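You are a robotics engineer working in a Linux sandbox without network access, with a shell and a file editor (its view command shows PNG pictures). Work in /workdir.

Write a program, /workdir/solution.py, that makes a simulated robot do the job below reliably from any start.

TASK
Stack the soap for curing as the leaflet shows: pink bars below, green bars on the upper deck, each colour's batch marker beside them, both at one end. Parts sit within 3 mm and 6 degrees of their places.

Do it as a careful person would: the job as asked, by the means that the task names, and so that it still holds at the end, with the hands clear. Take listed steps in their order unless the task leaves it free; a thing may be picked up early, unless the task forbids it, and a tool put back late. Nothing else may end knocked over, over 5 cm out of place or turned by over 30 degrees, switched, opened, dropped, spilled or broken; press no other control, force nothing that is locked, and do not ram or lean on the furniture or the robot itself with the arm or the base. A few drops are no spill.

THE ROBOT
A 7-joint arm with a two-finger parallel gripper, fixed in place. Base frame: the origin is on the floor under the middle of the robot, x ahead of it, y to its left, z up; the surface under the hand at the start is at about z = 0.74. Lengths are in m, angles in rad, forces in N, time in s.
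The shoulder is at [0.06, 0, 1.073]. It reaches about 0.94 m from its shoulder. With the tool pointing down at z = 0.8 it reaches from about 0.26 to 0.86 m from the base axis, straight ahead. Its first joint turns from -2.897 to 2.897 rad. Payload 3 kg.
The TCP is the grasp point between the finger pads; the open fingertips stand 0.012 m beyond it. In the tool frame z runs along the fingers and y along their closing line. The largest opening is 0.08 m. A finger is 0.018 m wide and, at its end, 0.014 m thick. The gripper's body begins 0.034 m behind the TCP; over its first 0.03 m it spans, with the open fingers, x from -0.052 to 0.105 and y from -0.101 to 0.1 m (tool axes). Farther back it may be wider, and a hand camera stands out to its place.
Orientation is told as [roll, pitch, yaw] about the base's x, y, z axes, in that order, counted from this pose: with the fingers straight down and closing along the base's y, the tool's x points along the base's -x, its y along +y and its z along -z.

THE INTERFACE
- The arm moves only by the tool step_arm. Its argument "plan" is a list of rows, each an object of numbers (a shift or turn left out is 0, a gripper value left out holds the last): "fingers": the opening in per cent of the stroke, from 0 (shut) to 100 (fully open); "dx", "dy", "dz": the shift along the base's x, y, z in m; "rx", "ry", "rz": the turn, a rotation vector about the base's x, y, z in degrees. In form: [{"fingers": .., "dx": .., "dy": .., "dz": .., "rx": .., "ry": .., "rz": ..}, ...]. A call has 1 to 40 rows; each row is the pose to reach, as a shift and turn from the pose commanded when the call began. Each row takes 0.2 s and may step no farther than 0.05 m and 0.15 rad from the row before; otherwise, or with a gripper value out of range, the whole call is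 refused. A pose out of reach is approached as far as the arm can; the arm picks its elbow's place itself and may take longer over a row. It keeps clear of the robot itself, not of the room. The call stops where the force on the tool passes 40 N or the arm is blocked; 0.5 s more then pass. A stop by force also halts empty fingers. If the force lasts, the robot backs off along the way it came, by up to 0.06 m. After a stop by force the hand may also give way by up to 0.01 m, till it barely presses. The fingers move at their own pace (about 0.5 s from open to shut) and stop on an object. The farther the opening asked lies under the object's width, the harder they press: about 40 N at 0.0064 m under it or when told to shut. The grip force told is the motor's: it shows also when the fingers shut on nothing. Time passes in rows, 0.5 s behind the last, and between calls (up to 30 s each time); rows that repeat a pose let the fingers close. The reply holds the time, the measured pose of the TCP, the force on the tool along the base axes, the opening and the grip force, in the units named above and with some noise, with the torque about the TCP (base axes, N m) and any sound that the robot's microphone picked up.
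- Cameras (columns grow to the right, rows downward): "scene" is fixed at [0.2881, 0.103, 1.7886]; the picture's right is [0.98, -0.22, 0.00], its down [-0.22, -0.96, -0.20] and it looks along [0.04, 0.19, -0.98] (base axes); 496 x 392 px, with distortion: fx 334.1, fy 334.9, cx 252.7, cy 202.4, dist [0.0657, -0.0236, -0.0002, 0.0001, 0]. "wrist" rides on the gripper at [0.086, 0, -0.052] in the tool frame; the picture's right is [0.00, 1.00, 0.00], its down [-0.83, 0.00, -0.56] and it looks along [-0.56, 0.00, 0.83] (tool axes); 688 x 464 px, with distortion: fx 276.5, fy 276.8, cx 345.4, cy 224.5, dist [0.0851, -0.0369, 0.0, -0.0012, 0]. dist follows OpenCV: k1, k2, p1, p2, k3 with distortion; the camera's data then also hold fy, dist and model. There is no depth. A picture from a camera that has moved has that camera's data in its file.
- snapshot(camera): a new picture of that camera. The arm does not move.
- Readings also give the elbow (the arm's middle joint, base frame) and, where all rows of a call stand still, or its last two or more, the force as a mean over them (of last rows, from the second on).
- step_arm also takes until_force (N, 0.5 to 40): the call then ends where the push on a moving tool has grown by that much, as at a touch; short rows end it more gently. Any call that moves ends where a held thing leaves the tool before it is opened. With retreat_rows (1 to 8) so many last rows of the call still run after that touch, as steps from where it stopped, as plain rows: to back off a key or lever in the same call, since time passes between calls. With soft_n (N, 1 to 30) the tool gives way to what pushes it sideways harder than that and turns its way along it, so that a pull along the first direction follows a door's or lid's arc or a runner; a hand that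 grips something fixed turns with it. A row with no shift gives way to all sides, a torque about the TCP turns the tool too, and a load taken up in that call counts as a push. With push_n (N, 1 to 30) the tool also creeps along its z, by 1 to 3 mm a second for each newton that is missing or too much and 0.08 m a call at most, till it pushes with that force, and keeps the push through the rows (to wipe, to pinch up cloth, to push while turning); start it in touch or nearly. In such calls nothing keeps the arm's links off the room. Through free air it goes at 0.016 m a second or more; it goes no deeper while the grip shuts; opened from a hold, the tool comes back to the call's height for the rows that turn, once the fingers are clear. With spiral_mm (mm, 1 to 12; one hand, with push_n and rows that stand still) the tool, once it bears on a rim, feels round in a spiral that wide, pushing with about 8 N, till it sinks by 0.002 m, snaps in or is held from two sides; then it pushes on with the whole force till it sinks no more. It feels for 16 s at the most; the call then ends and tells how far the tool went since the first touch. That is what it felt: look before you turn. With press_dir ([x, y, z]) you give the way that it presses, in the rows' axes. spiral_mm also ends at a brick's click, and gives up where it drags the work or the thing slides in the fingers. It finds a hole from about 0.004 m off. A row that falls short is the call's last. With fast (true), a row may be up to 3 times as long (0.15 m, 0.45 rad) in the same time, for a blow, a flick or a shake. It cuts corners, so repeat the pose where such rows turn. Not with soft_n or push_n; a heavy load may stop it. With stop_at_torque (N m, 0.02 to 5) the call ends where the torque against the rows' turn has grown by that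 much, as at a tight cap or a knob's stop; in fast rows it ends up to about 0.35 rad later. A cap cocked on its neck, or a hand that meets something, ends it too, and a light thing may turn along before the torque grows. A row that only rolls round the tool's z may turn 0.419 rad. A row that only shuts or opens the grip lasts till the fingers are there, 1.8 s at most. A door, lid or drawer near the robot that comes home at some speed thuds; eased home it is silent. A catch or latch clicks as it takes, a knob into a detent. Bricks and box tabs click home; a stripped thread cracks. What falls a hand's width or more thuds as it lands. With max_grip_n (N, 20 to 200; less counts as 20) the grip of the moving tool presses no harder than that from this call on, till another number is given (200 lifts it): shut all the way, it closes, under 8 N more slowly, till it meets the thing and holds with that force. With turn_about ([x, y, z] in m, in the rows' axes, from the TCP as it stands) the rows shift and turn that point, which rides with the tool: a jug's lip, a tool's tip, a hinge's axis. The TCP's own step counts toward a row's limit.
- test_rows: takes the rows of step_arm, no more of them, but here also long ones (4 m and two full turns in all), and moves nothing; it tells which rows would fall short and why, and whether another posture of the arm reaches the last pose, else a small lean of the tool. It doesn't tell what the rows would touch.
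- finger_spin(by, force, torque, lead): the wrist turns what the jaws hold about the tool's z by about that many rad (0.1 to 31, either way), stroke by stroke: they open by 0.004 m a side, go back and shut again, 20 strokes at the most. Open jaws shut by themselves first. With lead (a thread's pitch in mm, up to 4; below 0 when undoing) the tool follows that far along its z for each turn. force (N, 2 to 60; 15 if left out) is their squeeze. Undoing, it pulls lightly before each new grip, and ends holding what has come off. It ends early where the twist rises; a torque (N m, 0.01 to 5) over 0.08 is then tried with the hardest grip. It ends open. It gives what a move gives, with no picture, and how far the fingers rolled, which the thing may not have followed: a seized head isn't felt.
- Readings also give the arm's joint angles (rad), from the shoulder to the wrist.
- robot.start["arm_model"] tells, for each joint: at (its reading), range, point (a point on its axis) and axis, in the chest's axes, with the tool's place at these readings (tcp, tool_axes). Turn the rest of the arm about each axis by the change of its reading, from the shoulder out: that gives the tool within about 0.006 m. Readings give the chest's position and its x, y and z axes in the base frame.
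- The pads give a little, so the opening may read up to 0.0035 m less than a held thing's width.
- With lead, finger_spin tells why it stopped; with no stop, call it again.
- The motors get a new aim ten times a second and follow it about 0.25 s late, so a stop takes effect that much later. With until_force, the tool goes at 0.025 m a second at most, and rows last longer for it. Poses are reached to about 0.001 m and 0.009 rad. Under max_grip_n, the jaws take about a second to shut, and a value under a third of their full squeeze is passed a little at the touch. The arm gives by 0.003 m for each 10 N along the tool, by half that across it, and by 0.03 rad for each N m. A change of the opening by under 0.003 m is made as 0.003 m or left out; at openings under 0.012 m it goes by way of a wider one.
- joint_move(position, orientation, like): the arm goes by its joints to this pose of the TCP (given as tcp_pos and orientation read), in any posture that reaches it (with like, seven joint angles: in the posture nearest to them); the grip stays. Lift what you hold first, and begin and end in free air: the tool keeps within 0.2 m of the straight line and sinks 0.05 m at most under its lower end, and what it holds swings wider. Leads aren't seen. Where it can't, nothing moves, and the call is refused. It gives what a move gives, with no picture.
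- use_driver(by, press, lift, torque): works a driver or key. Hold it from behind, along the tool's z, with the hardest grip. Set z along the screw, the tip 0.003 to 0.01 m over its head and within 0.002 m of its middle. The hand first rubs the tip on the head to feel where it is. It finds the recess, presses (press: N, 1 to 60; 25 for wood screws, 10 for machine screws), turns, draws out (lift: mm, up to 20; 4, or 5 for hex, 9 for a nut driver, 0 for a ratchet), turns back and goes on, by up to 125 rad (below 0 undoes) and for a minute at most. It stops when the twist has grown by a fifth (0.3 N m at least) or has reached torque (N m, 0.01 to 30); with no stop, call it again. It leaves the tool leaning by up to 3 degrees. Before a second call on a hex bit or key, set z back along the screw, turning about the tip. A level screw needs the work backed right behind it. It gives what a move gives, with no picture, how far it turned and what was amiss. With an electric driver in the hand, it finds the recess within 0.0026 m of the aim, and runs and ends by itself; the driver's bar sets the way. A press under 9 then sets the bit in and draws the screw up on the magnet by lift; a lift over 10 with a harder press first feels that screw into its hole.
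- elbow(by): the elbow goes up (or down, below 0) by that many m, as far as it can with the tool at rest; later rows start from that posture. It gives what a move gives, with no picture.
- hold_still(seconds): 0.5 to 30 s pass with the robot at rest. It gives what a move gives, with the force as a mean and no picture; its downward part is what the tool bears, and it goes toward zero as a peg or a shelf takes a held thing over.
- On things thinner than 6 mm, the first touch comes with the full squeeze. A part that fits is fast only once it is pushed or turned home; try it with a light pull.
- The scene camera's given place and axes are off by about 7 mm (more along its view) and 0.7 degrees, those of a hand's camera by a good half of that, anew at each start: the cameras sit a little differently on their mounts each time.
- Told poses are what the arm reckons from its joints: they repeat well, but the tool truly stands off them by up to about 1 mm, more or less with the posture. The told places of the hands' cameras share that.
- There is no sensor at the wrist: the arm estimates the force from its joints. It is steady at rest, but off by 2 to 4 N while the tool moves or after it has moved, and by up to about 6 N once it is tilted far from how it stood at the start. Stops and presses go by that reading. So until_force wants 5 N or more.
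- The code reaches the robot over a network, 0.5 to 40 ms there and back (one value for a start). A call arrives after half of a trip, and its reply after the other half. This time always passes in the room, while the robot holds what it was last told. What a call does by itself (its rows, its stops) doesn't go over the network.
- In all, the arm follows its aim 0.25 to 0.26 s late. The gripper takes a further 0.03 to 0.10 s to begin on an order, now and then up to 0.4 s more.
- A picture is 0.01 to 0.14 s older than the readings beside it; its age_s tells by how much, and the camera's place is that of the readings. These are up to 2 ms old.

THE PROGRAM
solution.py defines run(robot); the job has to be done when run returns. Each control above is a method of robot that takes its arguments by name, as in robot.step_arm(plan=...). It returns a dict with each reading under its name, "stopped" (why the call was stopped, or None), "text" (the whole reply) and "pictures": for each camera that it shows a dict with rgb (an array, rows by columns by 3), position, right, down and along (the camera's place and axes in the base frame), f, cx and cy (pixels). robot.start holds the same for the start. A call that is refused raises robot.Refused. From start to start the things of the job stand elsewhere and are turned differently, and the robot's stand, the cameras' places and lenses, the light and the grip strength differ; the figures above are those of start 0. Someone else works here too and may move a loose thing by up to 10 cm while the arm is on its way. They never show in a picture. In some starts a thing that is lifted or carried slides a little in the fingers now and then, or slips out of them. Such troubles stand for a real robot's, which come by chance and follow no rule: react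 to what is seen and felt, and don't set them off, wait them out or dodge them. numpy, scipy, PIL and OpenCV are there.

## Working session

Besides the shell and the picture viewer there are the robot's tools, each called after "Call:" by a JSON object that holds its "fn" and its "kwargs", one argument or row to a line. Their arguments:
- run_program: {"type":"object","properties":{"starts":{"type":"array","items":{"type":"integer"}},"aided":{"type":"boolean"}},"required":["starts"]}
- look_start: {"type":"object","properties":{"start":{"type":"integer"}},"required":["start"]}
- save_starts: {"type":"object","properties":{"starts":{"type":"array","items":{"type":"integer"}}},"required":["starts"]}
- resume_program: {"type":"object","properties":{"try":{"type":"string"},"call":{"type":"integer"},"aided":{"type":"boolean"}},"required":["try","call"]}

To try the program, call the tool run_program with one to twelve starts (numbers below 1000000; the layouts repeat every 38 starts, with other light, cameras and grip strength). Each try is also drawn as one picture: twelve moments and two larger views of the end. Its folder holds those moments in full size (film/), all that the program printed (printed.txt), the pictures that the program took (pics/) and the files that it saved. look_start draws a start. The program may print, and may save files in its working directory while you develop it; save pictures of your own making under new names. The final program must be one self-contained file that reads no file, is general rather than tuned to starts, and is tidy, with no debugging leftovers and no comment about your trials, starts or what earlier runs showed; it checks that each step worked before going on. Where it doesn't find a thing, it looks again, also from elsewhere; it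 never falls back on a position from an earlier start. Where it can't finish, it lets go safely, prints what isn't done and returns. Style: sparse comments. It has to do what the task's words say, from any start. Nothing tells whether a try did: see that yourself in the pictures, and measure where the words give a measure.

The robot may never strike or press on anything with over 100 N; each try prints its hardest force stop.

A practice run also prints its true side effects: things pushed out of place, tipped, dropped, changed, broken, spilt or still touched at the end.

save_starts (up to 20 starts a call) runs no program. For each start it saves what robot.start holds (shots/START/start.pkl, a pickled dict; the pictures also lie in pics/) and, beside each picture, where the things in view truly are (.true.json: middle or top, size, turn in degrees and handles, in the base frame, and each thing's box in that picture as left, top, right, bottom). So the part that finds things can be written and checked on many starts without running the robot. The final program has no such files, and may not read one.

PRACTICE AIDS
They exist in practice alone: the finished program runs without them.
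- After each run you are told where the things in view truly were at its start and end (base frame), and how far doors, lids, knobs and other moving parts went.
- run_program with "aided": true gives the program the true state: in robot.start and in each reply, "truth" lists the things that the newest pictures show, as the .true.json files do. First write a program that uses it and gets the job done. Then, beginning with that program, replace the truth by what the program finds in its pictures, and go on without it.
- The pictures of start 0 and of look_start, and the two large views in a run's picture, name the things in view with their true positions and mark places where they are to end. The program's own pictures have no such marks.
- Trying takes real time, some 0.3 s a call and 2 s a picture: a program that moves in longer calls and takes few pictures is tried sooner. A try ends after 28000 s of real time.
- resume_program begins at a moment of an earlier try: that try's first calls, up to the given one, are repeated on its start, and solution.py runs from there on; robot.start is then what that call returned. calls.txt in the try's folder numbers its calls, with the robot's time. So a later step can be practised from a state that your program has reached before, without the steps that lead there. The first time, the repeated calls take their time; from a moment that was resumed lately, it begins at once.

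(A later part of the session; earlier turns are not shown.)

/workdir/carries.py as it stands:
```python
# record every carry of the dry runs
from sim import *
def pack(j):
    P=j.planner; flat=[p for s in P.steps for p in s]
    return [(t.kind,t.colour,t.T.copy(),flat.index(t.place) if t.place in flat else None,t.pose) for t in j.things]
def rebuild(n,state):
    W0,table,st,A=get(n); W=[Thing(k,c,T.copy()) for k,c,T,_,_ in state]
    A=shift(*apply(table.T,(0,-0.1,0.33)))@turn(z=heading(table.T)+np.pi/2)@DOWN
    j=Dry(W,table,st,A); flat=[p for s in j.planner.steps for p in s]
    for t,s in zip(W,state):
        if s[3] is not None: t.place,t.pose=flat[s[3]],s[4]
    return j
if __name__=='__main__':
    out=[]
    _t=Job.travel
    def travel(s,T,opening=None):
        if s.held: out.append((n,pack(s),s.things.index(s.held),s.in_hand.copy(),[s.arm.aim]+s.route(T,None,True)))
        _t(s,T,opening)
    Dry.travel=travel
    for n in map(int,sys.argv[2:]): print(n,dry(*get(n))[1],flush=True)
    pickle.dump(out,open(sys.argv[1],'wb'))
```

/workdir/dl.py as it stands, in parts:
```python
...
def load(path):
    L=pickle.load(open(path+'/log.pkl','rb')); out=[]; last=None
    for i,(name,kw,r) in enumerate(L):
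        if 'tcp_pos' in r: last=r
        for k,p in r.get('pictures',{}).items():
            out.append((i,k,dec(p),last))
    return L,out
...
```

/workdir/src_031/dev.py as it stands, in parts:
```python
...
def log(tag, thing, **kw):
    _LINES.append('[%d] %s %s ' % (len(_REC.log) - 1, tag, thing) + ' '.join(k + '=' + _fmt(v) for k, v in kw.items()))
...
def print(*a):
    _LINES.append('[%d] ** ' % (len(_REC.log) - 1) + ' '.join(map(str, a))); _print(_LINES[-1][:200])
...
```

```bash
cd /workdir; cat src/e_order.py src/dev.py
```

```text
# ---------------------------------------------------------------- choosing the next move

def first(options):
    return next(filter(None, options), None)


class Planner:
    def __init__(self, things, table, kinematics):
        self.things, self.table, self.kinematics, self.barred = things, table, kinematics, []
        self.base, self.deck = (next(t for t in things if t.kind == kind) for kind in ("base", "deck"))

        def level(rack, colour):
            # Every other slot comes first: without neighbours, a bar can be held farther down.
            return ([Place(rack, shift(HOLE_X, 0, -PEG), PEG, wants=("marker", colour))]
                    + [Place(rack, shift(x, 0, -SLOT_DEPTH), SLOT_DEPTH, wants=("bar", colour)) for x in SLOTS[[5, 3, 1, 4, 2, 0]]])

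        posts = [Place(self.base, shift(x, y, -PEG), PEG, ALL_ROUND, ("post", "brown"))
                 for y in (HOLE_Y, -HOLE_Y) for x in (-HOLE_X, HOLE_X)]
        top = Place(self.base, shift(z=POST_BODY + DECK_HEIGHT), PEG, wants=("deck", "wood"))
        self.steps = [level(self.base, "pink"), posts, [top], level(self.deck, "green")]

    def missing(self):
        """The places that are still empty, step by step."""
        return [[p for p in places if not any(t.place is p for t in self.things)] for places in self.steps]

    def claim(self, thing):
        """Counts a bar as placed if it stands in one of the slots that are due."""
        for place in first(self.missing()) or ():
            for pose in place.poses:
                distance, angle = apart(place.support.T @ pose, thing.T)
                if place.wants == thing.sort and thing.kind == "bar" and distance < 0.0025 and angle < 3 * DEG:
                    thing.place, thing.pose = place, pose

    def space(self, world, *without):
        return Space([t for t in world if t not in without], self.table, self.kinematics, self.barred)

    def direct(self, world, thing, places, limit=np.inf):
        return self.space(world, thing).move(thing, places, limit)

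    def parking(self, thing, stance):
        """Places where a thing can wait in one of its resting poses: spare holes, or the roomiest spots on the table."""
        if thing.kind in ("marker", "post") and stance == 0 and not thing.awry:
            racks = [self.deck] * ((thing.colour == "green") == self.deck.done) + [self.base] * (thing.colour == "pink")
            holes = [(t, hole) for t in racks for hole in HOLES]
            holes += [(t, (x, 0, HOLDER_HEIGHT)) for t in self.things if t.kind == "holder" for x in (-0.048, 0, 0.048)]
            places = [Place(t, shift(x, y, z - PEG), PEG, ALL_ROUND) for t, (x, y, z) in holes if t.upright]
            return [p for p in places if all(t.distance(p.point[None] + (0, 0, 0.025)) > 0.01 for t in self.things)]
        return self.spots(thing, [RESTS[thing.kind][stance][0] @ turn(z=a) for a in (0, np.pi)[:1 + bool(stance)]])

    def spots(self, thing, rests):
        others, local = [t for t in self.things if t is not thing], level_grid((0, 0), 0.4, 0, 0.02).reshape(-1, 3)
        points, cloud = apply(self.table.T, local), np.vstack([t.cloud for t in others])
        room = np.min([t.distance(points + (0, 0, 0.01)) for t in others], 0).clip(0, 0.11)
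        room -= 0.3 * np.maximum(0, abs(norm(points[:, :2] - self.kinematics.shoulder[:2]) - 0.52) - 0.14)
        room = np.minimum(room, self.table.margin(points) - 0.02)
        places = []
        while room.max() > 0.03 and len(places) < 12:
            k = room.argmax()
            place = Place(self.table, shift(*local[k]), 0, range(0, 360, 45), cost=1.5 * ramp(room[k], 0.1, 0.03))
            room[norm(points - points[k]) < 0.05] = 0
            near = cloud[norm(cloud - points[k]) < thing.shape.radius + 0.06]
            place.poses = [T @ S for T in place.poses for S in rests if thing.at(self.table.T @ T @ S).distance(near).min(initial=1) > 0.012]
            places += [place] if place.poses else []
        return places

    def park(self, world, thing, suits, stances=None, holding=None):
        """The cheapest move to a waiting place, in the handiest resting pose, at which the thing passes a test, or None."""
        space = self.space(world, thing)
        for stance in range(stances or (1 if thing.upright else len(RESTS[thing.kind]))):
            places = self.parking(thing, stance)
            for _ in range(12):
                move = space.move(thing, places, holding=holding)
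                if move is None:
                    break
                if onward := suits(thing.at(move.goal), stance):
                    return move if onward is True else move._replace(then=onward)
                move.place.cost += 2
                move.place.poses = [T for T in move.place.poses if apart(T, move.pose)[1] > 0.8]
        return None

    def start(self, world, thing, places, stances=None):
        """The first move of bringing a thing to one of the places, if need be by way of stops in ever handier resting poses."""
        move, rest = self.direct(world, thing, places), [t for t in world if t is not thing]
        if move or stances == 0:
            return move
        return self.park(world, thing, lambda t, stance: self.start(rest, t, places, stance), stances)

    def push(self, world, thing, freeing=True):
        space = self.space(world, thing)
        pegged = thing.upright and thing.kind != "bar"
        return None if pegged or thing.place or freeing and space.can_take(thing) else space.push(thing, freeing)

    def stir(self, thing):
        """A push that gains room for a wedged thing, or for a loose one next to it."""
        near = [t for t in self.things if t.kind in ("bar", "marker", "post") and t.distance(thing.cloud).min() < 0.03]
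        return (first(self.push(self.things, t, False) for t in sorted(near, key=lambda t: norm(t.centre - thing.centre)))
                or self.make_way(thing, lambda world: self.push(world, thing, False), True))

    def covered(self, thing):
        return self.deck.done and thing.done and thing.colour in ("pink", "brown")

    def make_way(self, thing, start, undo=False, wanted=None):
        """A move that takes away something that keeps `start`, a function of the world, from finding a move.

        With `undo`, that may be a thing that is in its place already. `wanted` is the thing that it is all for.
        """
        loose = [t for t in self.things if t.kind in ("bar", "marker", "post") and t not in (thing, wanted)
                 and (not t.done or undo and not self.covered(t))]
        world = [t for t in self.things if t not in loose]
        move, blockers = start(world), []
        if move is None:
            return None
        for t in sorted(loose, key=lambda t: (not t.done, -norm(t.centre - thing.centre))):
            other = move if self.space(world + [t], thing).allows(move) else start(world + [t])
            if other:
                move, world = other, world + [t]
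            else:
                blockers.append(t)

        def out_of_way(t, _):
            return bool(self.space(world + [t], thing).allows(move))

        return (first(self.park(self.things, t, out_of_way) for t in blockers) or first(self.push(self.things, t) for t in blockers)
                or first(self.make_way(t, lambda world: self.park(world, t, out_of_way), undo, thing) for t in blockers if not wanted))

    def retrieve(self, thing, places):
        """A move toward getting a strayed thing into its place if that is due, or else onto its feet."""
        due = [p for p in places if p.wants == thing.sort][:4 if thing.kind == "post" else 1]
        spare = [] if thing.upright else self.parking(thing, 0)
        for place in spare:
            place.cost += 3

        starts = [lambda world: self.start(world, thing, due + spare), lambda world: self.push(world, thing)]
        return first(start(self.things) for start in starts) or first(self.make_way(thing, start, undo) for undo in (False, True) for start in starts)

    def look_ahead(self):
        """A move that saves a green thing from ending out of reach beside the finished rack."""
        deck = self.deck.at(self.base.T @ self.steps[2][0].poses[0])
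        future = [deck] + [Thing("post", "brown", self.base.T @ p.poses[0]) for p in self.steps[1]]
        future += [t for t in self.things if t.kind not in ("post", "deck")]

        def easy(thing, world):
            place, limit = (self.steps[3][3], 3.8) if thing.kind == "bar" else (self.steps[3][0], 7)
            return self.direct(world, thing, [Place(deck, place.poses[0], place.depth)], limit) is not None

        while gone := [t for t in future if t.colour == "green" and easy(t, future)]:
            future = [t for t in future if t not in gone]
        for thing in [t for t in future if t.colour == "green"]:
            def start(world):
                return self.park(world, thing, lambda t, _: easy(t, [other for other in future if other is not thing]))

            if move := start(self.things) or self.make_way(thing, start):
                return move
        return None

    def aside(self, held, grasp):
        """A move that puts the held thing down: in a resting pose, or else as it hangs and from as low as the hand can go."""
        if move := self.park(self.things, held, lambda *_: True, len(RESTS[held.kind]), grasp):
            return move
        hanging, held.awry = shift(*-held.centre[:2], -held.cloud[:, 2].min()) @ held.T, True
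        for z in (0, 0.01, 0.02, 0.035):
            if move := self.space(self.things, held).move(held, self.spots(held, [shift(z=z) @ hanging]), holding=grasp):
                return move
        raise Failure(f"there is no room for putting down the {held}")

    def next_move(self, held, grasp):
        number, places = next((k, places) for k, places in enumerate(self.missing()) if places)
        if held:
            goals = [p for p in places if p.wants == held.sort and not held.awry][:1]
            return self.space(self.things, held).move(held, goals, holding=grasp) or self.aside(held, grasp)
        for thing in self.things:
            if thing.strayed and not thing.upright and (move := self.retrieve(thing, places)):
                return move
        if number in (1, 2) and (move := self.look_ahead()):
            return move
        errands = [(place, [t for t in self.things if t.sort == place.wants and not t.done])
                   for k, place in enumerate(places) if place.wants not in [p.wants for p in places[:k]]]
        for place, things in errands:
            move, limit = None, np.inf
            for thing in things:
                carry = 2 * norm(thing.centre - place.point)
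                if better := self.direct(self.things, thing, [place], limit - carry):
                    move, limit = better, better.cost + carry
            if move:
                return move
        pairs = [(thing, place) for place, things in errands[::-1] for thing in things]
        move = (first(self.start(self.things, thing, [place]) for thing, place in pairs)
                or first(self.make_way(thing, lambda world: self.start(world, thing, [place])) for thing, place in pairs)
                or first(self.retrieve(thing, places) for thing, _ in pairs) or first(self.stir(thing) for thing, _ in pairs))
        if move:
            return move
        raise Failure(f"there is no room or reach for moving the {errands[0][1][0]}")


# ---- development wrapper
import pickle as _pk, time as _tm
_LINES = []
DROP = {}
def _fmt(v):
    if isinstance(v, (float, np.floating)): return '%.2f' % v
    if isinstance(v, tuple) and len(v) == 2 and isinstance(v[0], float): return '%.1fmm/%.1f°' % (1000 * v[0], v[1] / DEG)
    if isinstance(v, (list, np.ndarray)): return '(' + ' '.join('%.1f' % x for x in v) + ')'
    return str(v)
def log(tag, thing, **kw):
    _LINES.append('[%d] %s %s ' % (len(_REC.log) - 1, tag, thing) + ' '.join(k + '=' + _fmt(v) for k, v in kw.items()))
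_print = print
def print(*a):
    _LINES.append('[%d] ** ' % (len(_REC.log) - 1) + ' '.join(map(str, a))); _print(_LINES[-1][:200])
class _Rec:
    def __init__(s, robot):
        s._r = robot; s.start = robot.start; s.Refused = robot.Refused; s.log = [('start', {}, s._slim(robot.start))]; s.job = None
    def _slim(s, r):
        r = dict(r); r['pictures'] = {k: {a: (cv2.imencode('.png', b)[1] if a == 'rgb' else b) for a, b in p.items()} for k, p in r.get('pictures', {}).items()}
        return r
    def _drop(s, kw):
        j, plan = s.job, kw['plan']
        if 'rng' not in s.__dict__: s.rng = np.random.default_rng(int(1e4 * abs(s.start['pictures']['wrist']['f'])))
        if not j.held or len(plan) < 6 or 'until_force' in kw or s.rng.random() > DROP.get(j.held.kind, 0): return None
        k = s.rng.integers(1, len(plan) - 1); rows = [dict(r) for r in plan[:k + 2]]
        for r in rows[k:]: r['fingers'] = min(100, (j.arm.width + 0.004) / 0.0008)
        r = s._r.step_arm(plan=rows); print('DROP', j.held, 'row', k, 'of', len(plan), np.round(r['tcp_pos'], 3))
        s._r.hold_still(seconds=0.5)
        r = s._r.step_arm(plan=[{'fingers': 0}]); r['stopped'] = 'the held thing left the tool' if r['width'] < 0.005 else 'dev'
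        return r
    def __getattr__(s, name):
        def call(**kw):
            r = s._drop(kw) if name == 'step_arm' and DROP else None
            r = r or getattr(s._r, name)(**kw); s.log.append((name, kw, s._slim(r))); j = s.job
            if name == 'snapshot' and j:
                s.log[-1][2]['state'] = dict(things=[(t.kind, t.colour, t.T.copy(), t.done) for t in j.things], moves=j.moves, held=j.things.index(j.held) if j.held else None,
                                             fix=j.fix, cast=j.cast, table=j.planner.table.T if j.planner else None)
            if r.get('stopped') and 'as much as was asked' not in r['stopped']: print('STOP', r['stopped'])
            for k in r:
                if 'sound' in k or 'hear' in k: _LINES.append('[%d] SOUND %s' % (len(s.log) - 1, r[k]))
            return r
        return call
_init = Job.__init__
def _new_init(self, robot):
    _init(self, robot); robot.job = self
Job.__init__ = _new_init
_run = run
def run(robot):
    global _REC
    _REC = rec = _Rec(robot); t0 = _tm.time()
    try: _run(rec)
    finally:
        _pk.dump(rec.log, open('log.pkl', 'wb')); open('log.txt', 'w').write('\n'.join(_LINES) + '\n')
        _print('%d calls, %d pictures, %.0f s, cpu %.0f s' % (len(rec.log), sum(e[0] == 'snapshot' for e in rec.log), _tm.time() - t0, _tm.process_time()))
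```

```bash
cd /workdir; cat src/b_find.py src/b_fit.py
```

```text
# ---------------------------------------------------------------- finding the racks

def table_centre(views):
    for view in views:
        v, u = np.nonzero(cv2.erode((view.like["blue"] * view.free > 0.8).astype(np.uint8), np.ones((3, 3))))
        if len(u) > 500:
            points = view.on_level(np.c_[u, v], TABLE)
            points = points[norm(points[:, :2]) < 1.15]
            if len(points) > 500:
                return np.mean(np.percentile(points, [5, 95], axis=0), 0)
    return None


def best_matches(image, grid, template, half, yaws, count, apart):
    """Best places (score, x, y, yaw) of a pattern, given as a function of x and y, in a level map."""
    cell = grid[0, 1, 0] - grid[0, 0, 0]
    patch = level_grid((0, 0), half, 0, cell)
    scores = np.array([cv2.filter2D(image, -1, template(*apply(turn(z=-yaw), patch).transpose(2, 0, 1)[:2]).astype(np.float32),
                                    borderType=cv2.BORDER_CONSTANT) for yaw in yaws])
    best, which, found = scores.max(0), scores.argmax(0), []
    for _ in range(count):
        i = np.unravel_index(best.argmax(), best.shape)
        found.append((best[i], *grid[i][:2], yaws[which[i]]))
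        best[norm(grid - grid[i]) < apart] = -1
    return found


def rack_pattern(x, y):
    inside = (abs(x) < 0.172) & (abs(y) < 0.055)
    slot = abs(x[..., None] - SLOTS).min(-1) < 0.0135
    gaps = slot & ((abs(y) < 0.015) | (abs(abs(y) - 0.04) < 0.005))
    wood = inside & ~(slot & (abs(y) < 0.047) & (abs(abs(y) - 0.025) > 0.006))
    around = (abs(x) < 0.19) & (abs(y) < 0.073) & ((abs(x) > 0.177) | (abs(y) > 0.061))
    return wood / wood.sum() - 0.6 * gaps / gaps.sum() - 0.4 * around / around.sum()


def find_racks(view, centre, away):
    """The base and the deck on the table, with y pointing roughly along `away`, or None."""
    grid = level_grid(centre, 0.45, TABLE + 0.02, 0.003)
    uv = view.project(grid)
    lit = view.like["wood"] * ramp(view.rgb[..., 0].astype(np.float32), 35, 70)
    found = best_matches(sample(lit, uv), grid, rack_pattern, 0.205, np.arange(0, 180, 2) * DEG, 2, 0.105)
    if found[1][0] < 0.3:
        return None
    poses, blue = [], []
    for _, x, y, yaw in found:
        T = shift(x, y, TABLE) @ turn(z=yaw)
        poses.append(T if T[:2, 1] @ away[:2] > 0 else T @ turn(z=np.pi))
        gaps = np.array([(s + a, b, 0.004) for s in SLOTS for a in (-0.008, 0, 0.008) for b in np.arange(-0.012, 0.013, 0.004)])
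        blue.append(sample(view.like["blue"], view.project(apply(T, gaps))).mean())
    k = int(np.argmin(blue))
    return Thing("base", "wood", poses[k] @ shift(z=BASE_HEIGHT)), Thing("deck", "wood", poses[1 - k] @ shift(z=DECK_HEIGHT))


def find_hole(view, point, reach):
    """The pixel of a dark round hole near a point on a level face, or None."""
    sight = view.eye - point
    grid = level_grid(point, reach + 0.008, point[2], 0.0004)
    uv = view.project(grid)
    if sight[2] < 0.45 * norm(sight) or sample(view.free, uv)[::8, ::8].mean() < 0.9:
        return None
    red = sample(view.rgb, uv, cv2.INTER_CUBIC)[..., 0]
    closed = cv2.morphologyEx(red, cv2.MORPH_CLOSE, cv2.getStructuringElement(cv2.MORPH_ELLIPSE, (37, 37)))
    _, _, stats, centres = cv2.connectedComponentsWithStats((red < 0.57 * closed - 2).astype(np.uint8))
    for (left, top, w, h, area), middle in zip(stats[1:], centres[1:]):
        offset = (middle - len(grid) // 2) * 0.0004
        whole = min(left, top) > 0 and max(left + w, top + h) < len(grid)
        if whole and 380 < area < 800 and abs(w - h) < 5 and 0.7 < area / (w * h) < 0.88 and norm(offset) < reach:
            return view.project(point + np.append(offset, 0))
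    return None


def calibrate(views, racks):
    """Fits the hand camera's mounting error and the racks' poses to their holes. Returns the error as a pose."""
    starts = [r.T for r in racks]

    def use(x):
        for view in views:
            view.T = view.told @ step(x[:6])
        for r, T, d in zip(racks, starts, x[6:].reshape(-1, 3)):
            r.T = T @ shift(d[0], d[1]) @ turn(z=d[2])
        return np.vstack([apply(r.T, HOLES) for r in racks])

    def errors(x):
        holes = use(x)
        return np.concatenate([view.project(holes[k]) - uv for view, k, uv in seen] + [x[:3] / 0.01, x[3:6] / 0.02])

    x = np.zeros(6 + 3 * len(racks))
    for reach in (0.016, 0.007, 0.004):
        holes = use(x)
        seen = [(view, k, uv) for view in views for k, hole in enumerate(holes)
                for uv in [find_hole(view, hole, reach)] if uv is not None]
        if len(seen) < 16:
            return None
        x = least_squares(errors, x, loss="cauchy" if reach < 0.01 else "soft_l1", f_scale=0.5, x_scale=0.001).x
    return step(x[:6]) if np.median(abs(errors(x))) < 0.5 else None


# ---------------------------------------------------------------- fitting shapes to pictures

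def seen_edges(view, thing, others):
    """A thing's visible edge points: places, pixels, inward normals there, how squarely each shows, silhouette flags."""
    points, along, inward, rim = thing.shape.outline(apply(inv(thing.T), view.eye))
    keep = view.sees(apply(thing.T, points), [thing, *others])
    points, along, inward, rim = points[keep], along[keep], inward[keep], rim[keep]
    uv, ahead, inside = (view.project(apply(thing.T, points + d)) for d in (0, 1e-4 * along, 1e-3 * inward))
    length = norm(ahead - uv) + 1e-9
    normal = (ahead - uv)[:, ::-1] * (1, -1) / length[:, None]
    normal *= np.where(((inside - uv) * normal).sum(1) < 0, -1, 1)[:, None]
    return points, uv, normal, length * norm(apply(thing.T, points) - view.eye) / (1e-4 * view.f[0]), rim


def edge_matches(view, thing, others, reach):
    """Pairs a thing's visible edge points with colour edges: points, normals, matched pixels, weights, silhouette flags."""
    points, uv, normal, square, rim = seen_edges(view, thing, others)
    if len(points) < 6:
        return None
    if not len(thing.shape.holes):
        rim = rim & np.isinf(thing.entry(view.eye, view.rays(uv - 1.5 * normal)))
    pixels = np.maximum(1.2, reach * view.f[0] / norm(apply(thing.T, points) - view.eye))[:, None]
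    s = np.arange(-np.ceil(pixels.max()) - 2.5, np.ceil(pixels.max()) + 2.6, 0.5)
    line = uv[:, None] + s[:, None] * normal[:, None]
    colour, like, free = sample(view.smooth, line, cv2.INTER_CUBIC), view.edge_likeness(thing, points, line), sample(view.frame, line)
    change = norm(colour[:, 2:] - colour[:, :-2])
    here, before, after = change[:, 3:-3], change[:, 2:-4], change[:, 4:-2]
    inner, outer, s = like[:, 8:], like[:, :-8], s[4:-4]
    fits = np.where(rim[:, None], (0.1 + inner) * (1 - 0.6 * outer), 0.4 * np.minimum(inner, outer))
    strength = np.minimum(here / (colour[:, 4:-4].mean(-1) + 25), 0.45) * fits * (here >= before) * (here > after)
    strength *= (abs(s) <= pixels + 0.3) * (free[:, 4:-4] > 0.99)
    rows = np.arange(len(uv))
    best = rows, (strength * np.exp(-0.7 * (s / pixels) ** 2)).argmax(1)
    offset = s[best[1]] + 0.25 * np.clip((after[best] - before[best]) / (2 * here[best] - before[best] - after[best] + 1e-6), -1, 1)
    weight = ramp(strength[best], 0.01, 0.12) * ramp(square, 0.2, 0.5)
    return points, normal, uv + offset[:, None] * normal, weight, rim & (square > 0.4)


def fit(thing, views, others, freedom, reaches=(0.004, 0.002, 0.001), frame=None):
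    """Moves a thing onto its edges in the pictures and returns the share of its outline that meets an edge.

    `freedom` tells how far it may plausibly shift and turn along the axes of `frame` (default: level, at its middle).
    """
    frame = shift(*thing.centre) if frame is None else frame
    local, freedom = inv(frame) @ thing.T, np.array(freedom, float)
    axes = np.diag(freedom)[freedom > 0]
    x = np.zeros(len(axes))

    def errors(x):
        T = frame @ step(x @ axes) @ local
        return np.concatenate([((view.project(apply(T, m[0])) - m[2]) * m[1]).sum(1) for view, m in matches])

    for reach in reaches:
        matches = [(view, m) for view in views for m in [edge_matches(view, thing, others, reach)] if m]
        if not matches:
            return 0.0
        weight, rim = (np.concatenate([m[k] for _, m in matches]) for k in (3, 4))
        pixel = np.concatenate([np.full(len(m[0]), norm(thing.centre - view.eye) / view.f[0]) for view, m in matches])
        now = errors(x)
        J = np.array([(errors(x + d) - now) / 1e-3 for d in 1e-3 * np.eye(len(x))]).reshape(len(x), len(now)).T
        start, left = x, now
        for width in (0.6, 0.4, 0.25, 0.25):
            w = 0.25 * weight / (1 + (left / np.maximum(0.5, width * reach / pixel)) ** 2) ** 2
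            x = start - np.linalg.solve(J.T @ (w[:, None] * J) + np.eye(len(x)), J.T @ (w * now) + start)
            left = now + J @ (x - start)
        thing.T = frame @ step(x @ axes) @ local
    met = ramp(weight, 0, 0.5) * (abs(left) < np.maximum(0.9, 0.0006 / pixel))
    return met @ rim / (rim.sum() + 5)


def refit(thing, views, others, freedom, offsets, frame=None):
    """Like `fit`, but from several offsets along the axes of `frame`, keeping the best."""
    frame = shift(*thing.centre) if frame is None else frame
    tries = [thing.at(frame @ step(d) @ inv(frame) @ thing.T) for d in offsets]
    supports = [fit(t, views, others, freedom, frame=frame) for t in tries]
    k = int(np.argmax(supports))
    thing.T = tries[k].T
    return supports[k]


def evidence(thing, view):
    """How many pixels of a held thing's outline speak for its pose, by edge and by colour, and how many there are."""
    points, uv, normal, square, rim = seen_edges(view, thing, [])
    if len(points) < 6:
        return 0.0, 1.0
    line = uv[:, None] + np.arange(-5, 6)[:, None] * normal[:, None]
    rim = rim & np.isinf(thing.entry(view.eye, view.rays(line[:, 3])))
    on_body = np.isfinite(thing.shape.solids[0].entry(apply(inv(thing.T), view.eye), view.rays(line[:, 7]) @ thing.T[:3, :3]))
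    colour = sample(view.smooth, line, cv2.INTER_CUBIC)
    change = norm(colour[:, 2:] - colour[:, :-2]) / (colour[:, 1:-1].mean(-1) + 25)
    edge = ramp(change[:, 3:6].max(1) - 0.5 * np.minimum(change[:, 1], change[:, 7]), 0.03, 0.15)
    inner, outer = view.likeness(thing, line[:, 8:]).mean(1), sample(view.like[thing.colour], line[:, :3]).mean(1)
    votes = np.where(rim, edge - 0.5 + on_body * (inner - 0.5) - 0.5 * outer, 0.4 * (edge - 0.3))
    length = thing.shape.spacing * square * view.f[0] / norm(apply(thing.T, points) - view.eye)
    return votes @ length, rim @ length + 1


# The evidence per pixel of outline from which a pose in the hand is believed, and from which the search ends.
BELIEF = {"bar": (0.65, 0.8), "marker": (0.5, 0.8), "post": (0.45, 0.6), "deck": (0.25, 0.4)}


def find_slide(thing, view):
    """The pose to which a thing has slid and turned from where it was gripped, and whether the picture bears that out."""
    down = -view.tool[2, :3]
    frame = view.tool @ turn(y=np.arctan2(down[0], down[2]))
    pads = apply(view.tool, box_points([(both(0.009), (y, y), (-0.007, 0.012)) for y in both(view.opening / 2)], 0.003))
    dangling, marker = thing.kind == "post" and view.opening < 0.013, thing.kind == "marker"
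    rolling = dangling or marker and view.opening > 0.044
    loose = np.array([0.003, 0.0007, 0.01, 0.05 if rolling else 0.005, 0.06, 0.05 if marker else 0.003])
    stiff, free = loose * (0.1, 1, 1, 0.1, 0.1, 1), loose * (2, 1, 1, 1, 2.5, 1)
    fair, plain = BELIEF[thing.kind]

    def attempt(offset, freedom=loose):
        trial = thing.at(frame @ step(offset) @ inv(frame) @ thing.T)
        fit(trial, [view], [], freedom, (0.006, 0.003, 0.002, 0.001) if freedom is free else (0.004, 0.002, 0.001), frame)
        change = inv(frame) @ trial.T @ inv(thing.T) @ frame
        d = np.r_[change[:3, 3], rotvec(change)]
        votes, length = evidence(trial, view)
        oddness = 3000 * abs(d[0] - d[2] * d[4] / 2) + 20 * ramp(abs(d[4]), 0, 2 * DEG) + 40 * abs(d[4])
        oddness *= 3 if thing.kind == "post" and not dangling else 1
        oddness += 8 * (d[2] > 0.0022) + 3000 * max(0, -d[2] - 0.002) + 150 * marker * norm(d[3::2])
        oddness += 1e5 * max(0, abs(trial.distance(pads).min() + 0.001) - 0.0015)
        return votes - oddness, votes / length, d

    slides, rng = np.arange(0, 0.046, 0.003), np.random.default_rng(0)
    scatter = np.array([0.012, 0, 0.012, 0.1 * rolling, 0.25, 0.1 * marker])
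    tries = [attempt((0, 0, z, 0, 0, 0), stiff) for z in slides]
    first = tries[0]
    tries += [attempt((z * a / 2, 0, z, 0, a, 0)) for z in slides[::2] for a in np.array(either(*range(3, 50, 7))) * DEG]
    for scale, count, freedom in ((1.3, 40, free), (1, 20, free), (0.5, 15, loose), (0.25, 15, loose)):
        tries.sort(key=lambda t: -t[0])
        if tries[0][1] > plain and not dangling:
            break
        tries += [attempt(t[2] + rng.normal(0, scale * scatter), freedom) for t in tries[:6] for _ in range(count)]
    score, support, d = max(tries, key=lambda t: t[0])
    if abs(d[0]) < 0.004 and norm(d[3:5]) < 3.5 * DEG and not dangling:
        # Changes too small to tell are left out.
        d = attempt(d * (0, 0, 1, 0, 0, 1), stiff)[2]
        d *= abs(d) > (np.inf, np.inf, 0.0022, np.inf, np.inf, DEG)
    log("load", thing, first=first[1], sup=support, gain=score - first[0], d=1000 * d[:3], r=d[3:] / DEG, n=len(tries))
    return frame @ step(d) @ inv(frame) @ thing.T, support > fair


def ridge_evidence(bar, views, others):
    """Positive if the outline of a bar's top shows the ridges, negative if it is straight."""
    ys, zs, evidence = np.arange(-0.0395, 0.04, 0.001), np.arange(0.062, 0.0711, 0.00025), 0.0
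    for view, x in itertools.product(views, (-0.013, 0.013)):
        sheet = apply(bar.T, [[(x, y, z) for y in ys] for z in zs])
        uv = view.project(sheet)
        free = view.sees(sheet[-1], others) & np.isinf(bar.entry(view.eye, sheet[-1] - view.eye)) & (sheet[-1, :, 2] > TABLE + 0.005)
        if free.mean() > 0.8:
            colours = sample(view.smooth, uv, cv2.INTER_CUBIC)
            heights = zs[2:-2][norm(colours[4:] - colours[:-4]).argmax(0)].reshape(4, 20)
            left, crest, right = (np.median(heights[:, k:k + 4], 1) for k in (0, 8, 16))
            rise = crest - (left + right) / 2
            bumps = (abs(left - right) < 0.0008) * (abs(rise - 0.0012) < 0.0018) * (2 * ramp(rise, 0.0002, 0.0009) - 1)
            across, along = uv[-1, 40] - uv[0, 40], uv[0, 41] - uv[0, 39]
            evidence += ramp(abs(np.linalg.det([across, along])) / norm(along), 3.5, 6) * bumps.mean()
    return evidence


def right_way_up(bar, views, others):
    """A bar's pose, turned over if its ridges are on the other side."""
    other = bar.at(bar.T @ shift(z=0.066) @ turn(y=np.pi))
    fit(other, views, others, ON_TABLE, (0.002, 0.001))
    log("ridges", bar, a=ridge_evidence(bar, views, others), b=ridge_evidence(other, views, others))
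    return max(bar, other, key=lambda t: ridge_evidence(t, views, others) + 0.3 * t.upright).T


def filling(thing, views, others):
    """How much of a thing shows its colour where it should, and how much of it is in view (1 for a whole view)."""
    points = apply(thing.T, thing.shape.body)
    values = [view.likeness(thing, view.project(points[view.sees(points, others, thing.entry(view.eye, points - view.eye))]))
              for view in views]
    values = np.concatenate(values)
    return values.sum() / max(len(values), 1), len(values) / len(points)


ON_TABLE = (0.01, 0.01, 0, 0, 0, 0.2)
LOOSE = (0.01, 0.01, 0.01, 0.2, 0.2, 0.2)
NUDGES = 0.003 * np.array([(x, y, 0, 0, 0, 0) for x, y in ((0, 0), (1, 0), (-1, 0), (0, 1), (0, -1))])
```

```bash
cd /workdir; cat src/b_detect.py
```

```text
# ---------------------------------------------------------------- finding the other things

# Resting poses on the table, the handiest first, each with the height at which it is looked for.
RESTS = {
    "bar": [(shift(), 0.0655), (shift(0, 0.033, 0.044) @ turn(x=90 * DEG), 0.088), (shift(-0.033, 0, 0.013) @ turn(y=90 * DEG), 0.026)],
    "marker": [(shift(), 0.051), (shift(-0.025, 0, 0.0105) @ turn(y=95 * DEG), 0.0125),
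               (shift(0, 0.036, 0.022) @ turn(x=90 * DEG), 0.044), (shift(z=0.051) @ turn(x=np.pi), 0.030)],
    "post": [(shift(z=0.003), 0.095), (shift(-0.06, 0, 0.009) @ turn(y=90 * DEG), 0.010)],
    "holder": [(shift(), HOLDER_HEIGHT)],
    "base": [(shift(z=BASE_HEIGHT), BASE_HEIGHT)],
    "deck": [(shift(z=DECK_HEIGHT), DECK_HEIGHT)],
}


def level_map(views, probe, grid, known):
    """How well the views agree that each point of a level grid has the probe's colour, known things left aside."""
    total, count = np.zeros(grid.shape[:2]), np.zeros(grid.shape[:2])
    for view in views:
        free = view.free.copy()
        for thing in known:
            for solid in thing.shape.solids:
                corners = apply(thing.T, solid.corners)
                if corners[:, 2].max() > grid[0, 0, 2] - 0.004:
                    view.paint(free, np.c_[corners[:, :2], np.maximum(corners[:, 2], grid[0, 0, 2])], 0)
        uv = view.project(grid)
        sight = view.eye - grid
        weight = sample(free, uv) * ramp(sight[..., 2] / norm(sight), 0.25, 0.5)
        total += weight * view.likeness(probe, uv)
        count += weight
    return total / (count + 0.05)


def candidates(views, kind, colour, rest, table, known, count):
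    T, level = rest
    probe = Thing(kind, colour, T)
    grid = level_grid(table.T[:2, 3], 0.5, TABLE + level, 0.002)
    image = ramp(level_map(views, probe, grid, known), 0.3, 0.9).astype(np.float32)

    def pattern(x, y):
        gap = probe.distance(np.c_[x.ravel(), y.ravel(), np.full(x.size, level - 0.003)]).reshape(x.shape)
        inside = gap < 0
        distance = cv2.distanceTransform((~inside).astype(np.uint8), cv2.DIST_L2, 3) * 0.002
        ring = (distance > 0.003) & (distance < 0.011)
        return inside / inside.sum() - 0.8 * ring / ring.sum()

    upright = T[2, 2] > 0.9
    yaws = np.arange(0, 1 if kind == "post" and upright else 360 if kind == "marker" and not upright else 180, 5) * DEG
    reach = 0.025 if kind == "post" and upright else probe.shape.radius + 0.012
    return [(score, probe.at(shift(x, y, TABLE) @ turn(z=yaw) @ T))
            for score, x, y, yaw in best_matches(image * table.holds(grid, -0.04), grid, pattern, reach, yaws, count, 0.02)
            if score > 0.25 and table.holds((x, y, TABLE), -0.01)]


def find_leaflet(views, base):
    def pattern(x, y):
        sheet = (abs(x) < 0.208) & (abs(y - 0.012) < 0.008)
        before = (abs(x) < 0.208) & (abs(y + 0.010) < 0.006)
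        beside = (abs(abs(x) - 0.228) < 0.010) & (abs(y - 0.012) < 0.012)
        return sheet / sheet.sum() - 0.5 * before / before.sum() - 0.5 * beside / beside.sum()

    leaflet = Thing("leaflet", "white", np.eye(4))
    grid = level_grid(apply(base.T, (0, 0.12, 0)), 0.36, TABLE, 0.003)
    image = level_map(views, leaflet, grid, []).astype(np.float32)
    (score, x, y, yaw), = best_matches(image, grid, pattern, 0.25, heading(base.T) + np.arange(-40, 41) * DEG, 1, 0)
    leaflet.T = shift(x, y, TABLE) @ turn(z=yaw)
    return leaflet if score > 0.45 else None


class Table:
    """The blue top, with y pointing the leaflet's way."""

    half = np.array([0.394, 0.309])

    def __init__(self, views, leaflet):
        def pattern(x, y):
            edge = np.maximum(abs(x) - self.half[0], abs(y) - self.half[1])
            return -np.sign(edge) * (abs(edge) < 0.02)

        grid = level_grid(leaflet.T[:2, 3], 0.65, TABLE, 0.005)
        image = level_map(views, Thing("holder", "blue", np.eye(4)), grid, []).astype(np.float32)
        (_, x, y, yaw), = best_matches(image, grid, pattern, 0.48, heading(leaflet.T) + np.arange(-12, 13) * DEG, 1, 0)
        self.T = shift(x, y, TABLE) @ turn(z=yaw)

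    def margin(self, points):
        return (self.half - abs(apply(inv(self.T), points)[..., :2])).min(-1)

    def holds(self, points, margin=0.0):
        return self.margin(points) > margin


def unexplained(view, probe, known):
    """+1 where the probe's colour shows and no known thing accounts for it, -1 where the probe can't be, else 0."""
    alike, tall = 1 - view.free, np.zeros_like(view.free)
    for thing in known:
        for solid in thing.shape.solids:
            corners = apply(thing.T, solid.swollen)
            if thing.colour in (probe.colour, "white") or (thing.colour, probe.colour) == ("brown", "wood"):
                view.paint(alike, corners, 1)
            elif corners[:, 2].max() > TABLE + 0.04:
                view.paint(tall, corners, 1)
    own = ramp(view.like[probe.colour], 0.3, 0.8) * (1 - alike)
    like = view.likeness(probe, np.indices(own.shape)[::-1].transpose(1, 2, 0))
    # Gaps, labels and glare within a patch of the colour belong to it.
    closed = cv2.morphologyEx(own, cv2.MORPH_CLOSE, cv2.getStructuringElement(cv2.MORPH_ELLIPSE, (41, 41)))
    own = closed if len(probe.shape.holes) else np.maximum(own, closed * (like > 0.5) * (1 - alike))
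    other = ramp(like, 0.5, 0.1) * (1 - alike) * (1 - tall)
    return (own - other * (1 - own)).astype(np.float32)


def fit_block(half, point, eyes, rays, depths, weights):
    """The pose near a point of a block that meets as many rays of positive weight, and as few others, as can be."""
    rng, count = np.random.default_rng(0), 900
    R, t = Rotation.random(count, rng).as_matrix(), point + rng.normal(0, 0.3 * norm(half), (count, 3))
    for scale in 0.72 ** np.arange(12):
        t[:, 2] = np.maximum(t[:, 2], TABLE + abs(R[:, 2]) @ half)
        start = ((eyes @ R) - (t[:, None] @ R)).astype(np.float32)
        rate = 1 / ((rays @ R).astype(np.float32) + 1e-9)
        middle, span = -start * rate, half.astype(np.float32) * abs(rate)
        first = (middle - span).max(-1)
        score = (first < np.minimum((middle + span).min(-1), depths)) @ weights
        best = np.argsort(-score)[:int(6 + 50 * scale)]
        parents = np.resize(best, count if scale > 0.3 else count // 2)
        noise = scale * rng.normal(0, 1, (len(parents), 6)) * (np.arange(len(parents)) >= len(best))[:, None]
        R, t = R[parents] @ Rotation.from_rotvec(0.3 * noise[:, 3:]).as_matrix(), t[parents] + 0.008 * noise[:, :3]
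    T = shift(*t[0])
    T[:3, :3] = R[0]
    return T


def tumbled(views, probe, known, table):
    """Possible poses of a thing that lies askew or on top of others."""
    maps = [unexplained(view, probe, known) for view in views]
    grid = np.vstack([level_grid(table.T[:2, 3], 0.5, TABLE + z, 0.007) for z in np.arange(0.008, 0.22, 0.01)])
    votes = sum(sample(cv2.blur(image, (5, 5)), view.project(grid)) for view, image in zip(views, maps)) * table.holds(grid, -0.02)
    box = np.c_[probe.shape.low, probe.shape.high] if len(probe.shape.holes) else probe.shape.boxes[0]
    half = (box[:, 1] - box[:, 0]) / 2
    for _ in range(4):
        point = grid[np.unravel_index(votes.argmax(), votes.shape)]
        near = norm(grid - point) < norm(half)
        if votes.max() < 1.2:
            break
        point = np.average(grid[near], 0, ramp(votes[near], 0.6 * votes.max(), votes.max()))
        votes[near] = 0
        eyes, rays, weights = [], [], []
        for view, image in zip(views, maps):
            disc = level_grid((0, 0), 1, 0, 0.1).reshape(-1, 3)
            uv = view.project(point + (1.2 * norm(half) + 0.015) * disc[norm(disc) < 1] @ view.T[:3, :3].T)
            weight = sample(image, uv)
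            if (weight > 0.5).sum() > 2:
                rays.append(view.rays(uv[weight != 0]))
                weights.append(weight[weight != 0])
                eyes.append(np.tile(view.eye, (len(rays[-1]), 1)))
        if len(rays) < 2:
            continue
        depths = np.concatenate([np.min([t.entry(eye[0], r) for t in known], 0) for eye, r in zip(eyes, rays)])
        T = fit_block(half, point, np.vstack(eyes), np.vstack(rays), depths + 0.002, np.concatenate(weights))
        for flip in range(0, 360, 90 if probe.kind == "marker" else 180):
            thing = probe.at(T @ turn(x=flip * DEG) @ shift(*-box.mean(1)))
            fit(thing, views, known, LOOSE, (0.008, 0.004))
            along = np.eye(6)[half.argmax()] * (0.003 + 0.03 * half.max())
            refit(thing, views, known, LOOSE, [k * along for k in (0, -1, 1)], thing.T @ shift(*thing.shape.centre))
            if thing.kind == "post":
                thing.T = thing.T @ turn(z=np.arctan2(thing.T[2, 1], thing.T[2, 0]) + np.pi)
            yield thing


def can_rest(thing, known):
    """Whether a thing touches another or stands firmly on the table."""
    cloud = thing.cloud
    feet = cloud[cloud[:, 2] < TABLE + 0.004, :2].astype(np.float32)
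    return (any(t.distance(cloud).min() < 0.004 for t in known)
            or len(feet) > 2 and cv2.pointPolygonTest(cv2.convexHull(feet), tuple(thing.centre[:2]), True) > -0.003)


def sure(thing, support):
    return support > (0.67 if len(thing.shape.holes) else 0.5)


def search(views, wanted, known, table, attempts=range(4)):
    """Looks for things, given as (kind, colour), besides the known ones. Returns each found with whether it was plain to see.

    The attempts go from standing things (0) to lying ones (1) and to any pose (from 2 on).
    """
    wanted, found = list(wanted), {}
    for attempt in attempts:
        taken = known + list(found)
        offers = sorted((offer for kind, colour in set(wanted) for rest in RESTS[kind][:None if attempt else 1]
                         for offer in candidates(views, kind, colour, rest, table, taken, wanted.count((kind, colour)) + 2)),
                        key=lambda offer: -offer[0])
        likely, rated = [], []
        for score, thing in offers:
            if score > 0.5 and not any(thing.overlaps(t) for t in taken + likely):
                likely.append(thing)
        if attempt > 1:
            offers += [(0, thing) for sort in set(wanted) for thing in tumbled(views, Thing(*sort, None), taken, table)
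                       if can_rest(thing, taken + [t for t in likely if not t.overlaps(thing)])]
        for score, thing in offers:
            if not any(thing.overlaps(t) for t in taken):
                others = taken + [t for t in likely if t is not thing and not t.overlaps(thing)]
                support = fit(thing, views, others, ON_TABLE)
                if attempt and score and support > 0.25:
                    support = refit(thing, views, others, ON_TABLE, 2 * NUDGES)
                fill, seen = filling(thing, views, others)
                if attempt:
                    log("offer", thing, at=1000 * thing.centre, z=thing.T[2, :3], score=score, sup=support, fill=fill, seen=seen)
                passable = attempt > 1 and support > (0.3 if thing.kind == "bar" else 0.4)
                if (sure(thing, support) or passable) and fill > 0.45 and seen > 0.6:
                    rated.append((support * fill + 0.04 * bool(score), thing))
        for _, thing in sorted(rated, key=lambda r: -r[0]):
            if thing.sort in wanted and not any(thing.overlaps(t) for t in known + list(found)):
                wanted.remove(thing.sort)
                found[thing] = attempt == 0
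        if not wanted:
            break
    return found


def stray_area(view, things, spot, reach=0.2):
    """How much pink or green that belongs to no known thing shows round a spot."""
    area = 0.0
    for colour in ("pink", "green"):
        known = 1 - view.free
        for thing in things:
            if thing.colour in (colour, "white"):
                for solid in thing.shape.solids:
                    view.paint(known, apply(thing.T, solid.swollen), 1)
        v, u = np.nonzero(cv2.erode(((view.like[colour] > 0.7) & (known == 0) & (view.smooth.max(-1) > 50)).astype(np.uint8), np.ones((5, 5))))
        if len(u):
            points = view.on_level(np.c_[u, v], max(spot[2], TABLE + 0.03))
            area += ((norm(points - view.eye) / view.f[0]) ** 2)[norm(points - spot) < reach].sum()
    return area
```

```bash
cd /workdir; cat jl.py; cat sim.py; cat rec.py; cat ed.py; ls runs | tail -30; df -h . | tail -1
```

```text
import pickle,sys,numpy as np
L=pickle.load(open(f'runs/{sys.argv[1]}/log.pkl','rb')); a,b=map(int,sys.argv[2].split('-'))
for i in range(a,b+1):
    n,kw,r=L[i]
    if 'tcp_pos' in r: print(i,n,len(kw.get('plan',[])),np.round(r['tcp_pos'],3),np.round(np.degrees(r['orientation'])),'q',np.round(r['joint angles'],2),'f',np.round(r['force']),'el',np.round(r['elbow'],2),(r['stopped'] or '')[:30],r['text'].split('\n')[-1][:150] if len(sys.argv)>3 else '')
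print([j for j in L[0][2]['arm_model']['range']])
# dry run: real planner, routes and arm code on a perfect arm, no pictures
import sys,time
from dl import *
G=code('a_base','b_find','b_fit','b_detect','c_arm','d_plan','e_order','f_job'); globals().update(G)
WS=pickle.load(open('worlds.pkl','rb'))
def get(n):
    st,W,tb,A=WS[n]; table=Table.__new__(Table); table.T=tb.copy()
    return [Thing(k,c,T.copy()) for k,c,T in W],table,st,A
class Fake:
    class Refused(Exception): pass
    def __init__(s,st,A): s.start=st; s.T=A; s.width=0.08; s.rows=0
    def reply(s): return dict(tcp_pos=s.T[:3,3].tolist(),orientation=Rotation.from_matrix((s.T@inv(DOWN))[:3,:3]).as_euler('xyz').tolist(),width=s.width,stopped=None,text='',force=[0,0,0],**{'joint angles':[0]*7})
    def step_arm(s,plan,**k):
        P=T0=s.T
        for r in plan:
            T=shift(*(T0[:3,3]+[r['dx'],r['dy'],r['dz']]))@turn(*(np.array([r['rx'],r['ry'],r['rz']])*DEG))@shift(*-T0[:3,3])@T0
            d,a=apart(P,T); assert d<=0.05 and a<=0.15,(d,a); P=T; s.rows+=1
            if 'fingers' in r: s.width=r['fingers']*0.0008 or s.job.expect
        s.T=P; return s.reply()
class Dry(Job):
    def __init__(s,W,table,st,A):
        s.robot=Fake(st,A); s.robot.job=s; s.arm=Arm(s.robot); s.arm.reply=s.robot.reply(); s.arm.aim=A; s.kinematics=s.arm.kinematics
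        s.mount=shift(0.086,0,-0.052); s.mount[:3,:3]=np.array([[0,1,0],[-.829,0,-.559],[-.559,0,.829]]).T
        s.things=W; s.planner=Planner(W,table,s.kinematics); s.held=s.grasp=s.in_hand=None; s.arm.lift_elbow=lambda:None
        s.moves,s.alarms,s.redone,s.setbacks=0,Counter(),Counter(),Counter(); s.out=[]; s.t=time.time()
    def look(s):
        if s.held: s.held.T=s.arm.T@s.in_hand
    watch_load=look
    def first_survey(s): pass
    def tour(s,*a): return []
    def take_stock(s,views): return True
    def check(s,*a): pass
    def find_anew(s,t): t.place=None; t.awry=False
    def locate(s,*a): pass
    def inspect(s,thing):
        if not thing.done: thing.place=None
    def lower(s,move,offset):
        s.arm.move(move.goal@inv(s.in_hand)); return 0
    def push(s,m):
        s.expect=0; dt=time.time()-s.t; s.t=time.time(); s.out.append(f'PUSH{1000*norm(m.way):.0f}({dt:.0f}s)'); s.travel(backed(m.thing.T@m.tool,0.06),0); s.arm.move(m.goal@m.tool); m.thing.T=m.goal; s.moves+=1; s.rise(0.06)
    def pick(s,m):
        s.expect=m.grasp.width; t=m.thing; ln=lambda T:round(np.degrees(np.arccos(min(1,-T[2,2])))); l=(ln(t.T@m.grasp.before),ln(m.goal@m.grasp.after)); dt=time.time()-s.t; s.t=time.time()
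        s.out.append((t.colour[0] if t.kind in('bar','marker') else '')+t.kind[0].upper()+(f'{m.cost:.0f}' if m.cost>3.5 else '')+(f'/{l[0]},{l[1]}' if sum(l)>22 else '')+('' if m.place.wants else '>'+getattr(m.place.support,'kind','table'))+(f'({dt:.0f}s)' if dt>8 else ''))
        Job.pick(s,m)
_low=Space.low_route; LOW=[]
def low(s,A,B,o,load):
    t=time.time(); r=_low(s,A,B,o,load); LOW.append((r,time.time()-t,s,A,B,load)); return r
Space.low_route=low
def dry(W,table,st,A,quiet=False):
    LOW.clear(); j=Dry(W,table,st,A); G['print']=lambda *a:j.out.append('!'+a[0][:22]); t0=time.time()
    try: j.work(); ok=True
    except (Failure,Setback) as e: j.out.append('FAIL '+str(e)); ok=False
    out=[o for o in j.out if o not in('pB','gB','P','D','pM','gM')]
    return ok,f'{j.moves} moves {time.time()-t0:.0f}s {j.robot.rows} rows low {sum(bool(l[0]) for l in LOW)}/{len(LOW)} {np.mean([l[1] for l in LOW]):.1f}s n={np.mean([len(l[0]) for l in LOW if l[0]]):.0f} '+' '.join(out),j
if __name__=='__main__':
    for n in map(int,sys.argv[1:]): print(n,dry(*get(n))[1],flush=True)
# can the planner recover from the sampled drops?
from carries import *
import phys
import multiprocessing as mp
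D=pickle.load(open('drops.pkl','rb'))
import signal
class Enough(Exception): pass
def boom(*a): raise Failure('TIME')
def trial(key,full=False):
    n,state,h=D[key]
    if min(s[2][2,3] for s in state)<0.5: return key,None,'floor'
    j=rebuild(n,state); th=j.things[h]; th.strayed=True; j.planner.claim(th); signal.signal(signal.SIGALRM,boom); signal.alarm(240); t0=time.time(); G['print']=lambda *a:j.out.append('!'+a[0][:30]); nm=j.next_move
    def nxt():
        if j.moves>30: raise Failure("LOOP")
        if not full and not j.held and all(t.T[2,2]>0.99 for t in j.things) and (th.done or j.moves>11): raise Enough
        return nm()
    j.next_move=nxt; T=th.T; tb=inv(j.planner.table.T)
    desc=f'L{n} {th.colour[0]} at {np.round(1000*apply(tb,th.centre)).astype(int)} z={np.round(T[2,:3],1)}'
    try: j.work(); ok=True
    except Enough: ok=True
    except (Failure,Setback) as e: j.out.append('FAIL '+str(e)[:60].replace('there is no room or reach for moving the ','')); ok=False
    signal.alarm(0)
    return key,ok,f'{desc} {j.moves}mv {time.time()-t0:.0f}s '+' '.join(j.out[-9:])
if __name__=='__main__':
    keys=[]
    for a in sys.argv[1:]:
        k,r=a.split(':'); keys+=[(k,i) for p in r.split(',') for i in (range(*map(int,p.split('-'))) if '-' in p else [int(p)])]
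    res=[]
    with mp.Pool(2) as P, open('rec.txt','w') as f:
        for key,ok,txt in P.imap_unordered(trial,keys):
            res.append((key,ok)); f.write(f'{key[0]} {key[1]} {ok} {txt}\n'); f.flush()
    print({k:Counter(ok for key,ok in res if key[0]==k) for k in dict(keys)})
def edit(p,*pairs):
    p='/workdir/src/'+p+'.py'; s=open(p).read()
    for a,b in zip(pairs[::2],pairs[1::2]):
        assert s.count(a)==1,(p,a,s.count(a)); s=s.replace(a,b)
    open(p,'w').write(s)
030_start284
030_start308
030_start312
030_start343
030_start350
030_start360
031_start164
031_start165
031_start166
031_start167
031_start168
031_start169
031_start170
031_start171
031_start191
031_start192
031_start193
031_start194
032_start20
032_start21
032_start22
032_start23
032_start24
032_start25
032_start26
032_start27
032_start28
032_start29
032_start30
032_start31
/dev/vda        252G   13G   69G  16% /
```

```bash
cd /workdir; export OMP_NUM_THREADS=1 OPENBLAS_NUM_THREADS=1; cat > t81.py <<'E'
import pickle,glob,numpy as np
for d in sorted(glob.glob('runs/03[0-2]_start*')):
    try: L=pickle.load(open(d+'/log.pkl','rb'))
    except Exception as e: continue
    q=np.array([e[2]['joint angles'] for e in L if 'joint angles' in e[2]])
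    print(d,len(q),'min q6 %.2f'%q[:,5].min(),'n<0.2:',(q[:,5]<0.2).sum(),'n<0.35:',(q[:,5]<0.35).sum(),'max|q5| %.2f'%abs(q[:,4]).max())
E
python t81.py
```

```text
runs/030_start160 101 min q6 0.06 n<0.2: 3 n<0.35: 11 max|q5| 0.58
runs/030_start190 290 min q6 -0.09 n<0.2: 16 n<0.35: 42 max|q5| 1.34
runs/030_start237 264 min q6 -0.14 n<0.2: 19 n<0.35: 34 max|q5| 0.73
runs/030_start266 290 min q6 0.02 n<0.2: 9 n<0.35: 35 max|q5| 0.78
runs/030_start271 199 min q6 0.08 n<0.2: 3 n<0.35: 7 max|q5| 0.73
runs/030_start277 231 min q6 0.12 n<0.2: 10 n<0.35: 22 max|q5| 0.50
runs/030_start284 219 min q6 -0.06 n<0.2: 11 n<0.35: 27 max|q5| 0.57
runs/030_start308 278 min q6 -0.05 n<0.2: 21 n<0.35: 46 max|q5| 1.48
runs/030_start312 208 min q6 0.24 n<0.2: 0 n<0.35: 15 max|q5| 0.49
runs/030_start343 242 min q6 0.05 n<0.2: 6 n<0.35: 21 max|q5| 0.66
runs/030_start350 262 min q6 0.21 n<0.2: 0 n<0.35: 14 max|q5| 0.44
runs/030_start360 210 min q6 -0.05 n<0.2: 11 n<0.35: 26 max|q5| 0.66
runs/031_start164 987 min q6 -0.20 n<0.2: 29 n<0.35: 49 max|q5| 1.93
runs/031_start165 974 min q6 -0.31 n<0.2: 34 n<0.35: 99 max|q5| 2.31
runs/031_start166 997 min q6 -0.45 n<0.2: 35 n<0.35: 78 max|q5| 1.82
runs/031_start167 670 min q6 -0.34 n<0.2: 86 n<0.35: 153 max|q5| 2.14
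runs/031_start168 142 min q6 0.34 n<0.2: 0 n<0.35: 2 max|q5| 0.43
runs/031_start170 314 min q6 -0.05 n<0.2: 11 n<0.35: 37 max|q5| 1.05
runs/031_start171 466 min q6 0.30 n<0.2: 0 n<0.35: 22 max|q5| 0.65
runs/031_start191 975 min q6 -0.27 n<0.2: 28 n<0.35: 53 max|q5| 1.64
runs/031_start193 1667 min q6 0.33 n<0.2: 0 n<0.35: 2 max|q5| 0.60
runs/031_start194 579 min q6 -0.05 n<0.2: 32 n<0.35: 82 max|q5| 1.18
runs/032_start20 266 min q6 -0.41 n<0.2: 8 n<0.35: 21 max|q5| 0.54
runs/032_start21 220 min q6 0.08 n<0.2: 3 n<0.35: 16 max|q5| 0.56
runs/032_start22 329 min q6 -0.58 n<0.2: 31 n<0.35: 61 max|q5| 2.86
runs/032_start23 227 min q6 -0.04 n<0.2: 20 n<0.35: 40 max|q5| 1.62
runs/032_start24 342 min q6 -0.55 n<0.2: 20 n<0.35: 31 max|q5| 2.81
runs/032_start25 224 min q6 0.01 n<0.2: 5 n<0.35: 16 max|q5| 0.43
runs/032_start26 231 min q6 -0.02 n<0.2: 8 n<0.35: 33 max|q5| 1.44
runs/032_start27 301 min q6 -0.54 n<0.2: 17 n<0.35: 33 max|q5| 1.95
runs/032_start28 320 min q6 -0.58 n<0.2: 36 n<0.35: 46 max|q5| 2.38
runs/032_start29 271 min q6 0.09 n<0.2: 11 n<0.35: 23 max|q5| 0.94
runs/032_start30 244 min q6 0.16 n<0.2: 4 n<0.35: 10 max|q5| 0.51
runs/032_start31 225 min q6 0.11 n<0.2: 3 n<0.35: 9 max|q5| 0.43
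```

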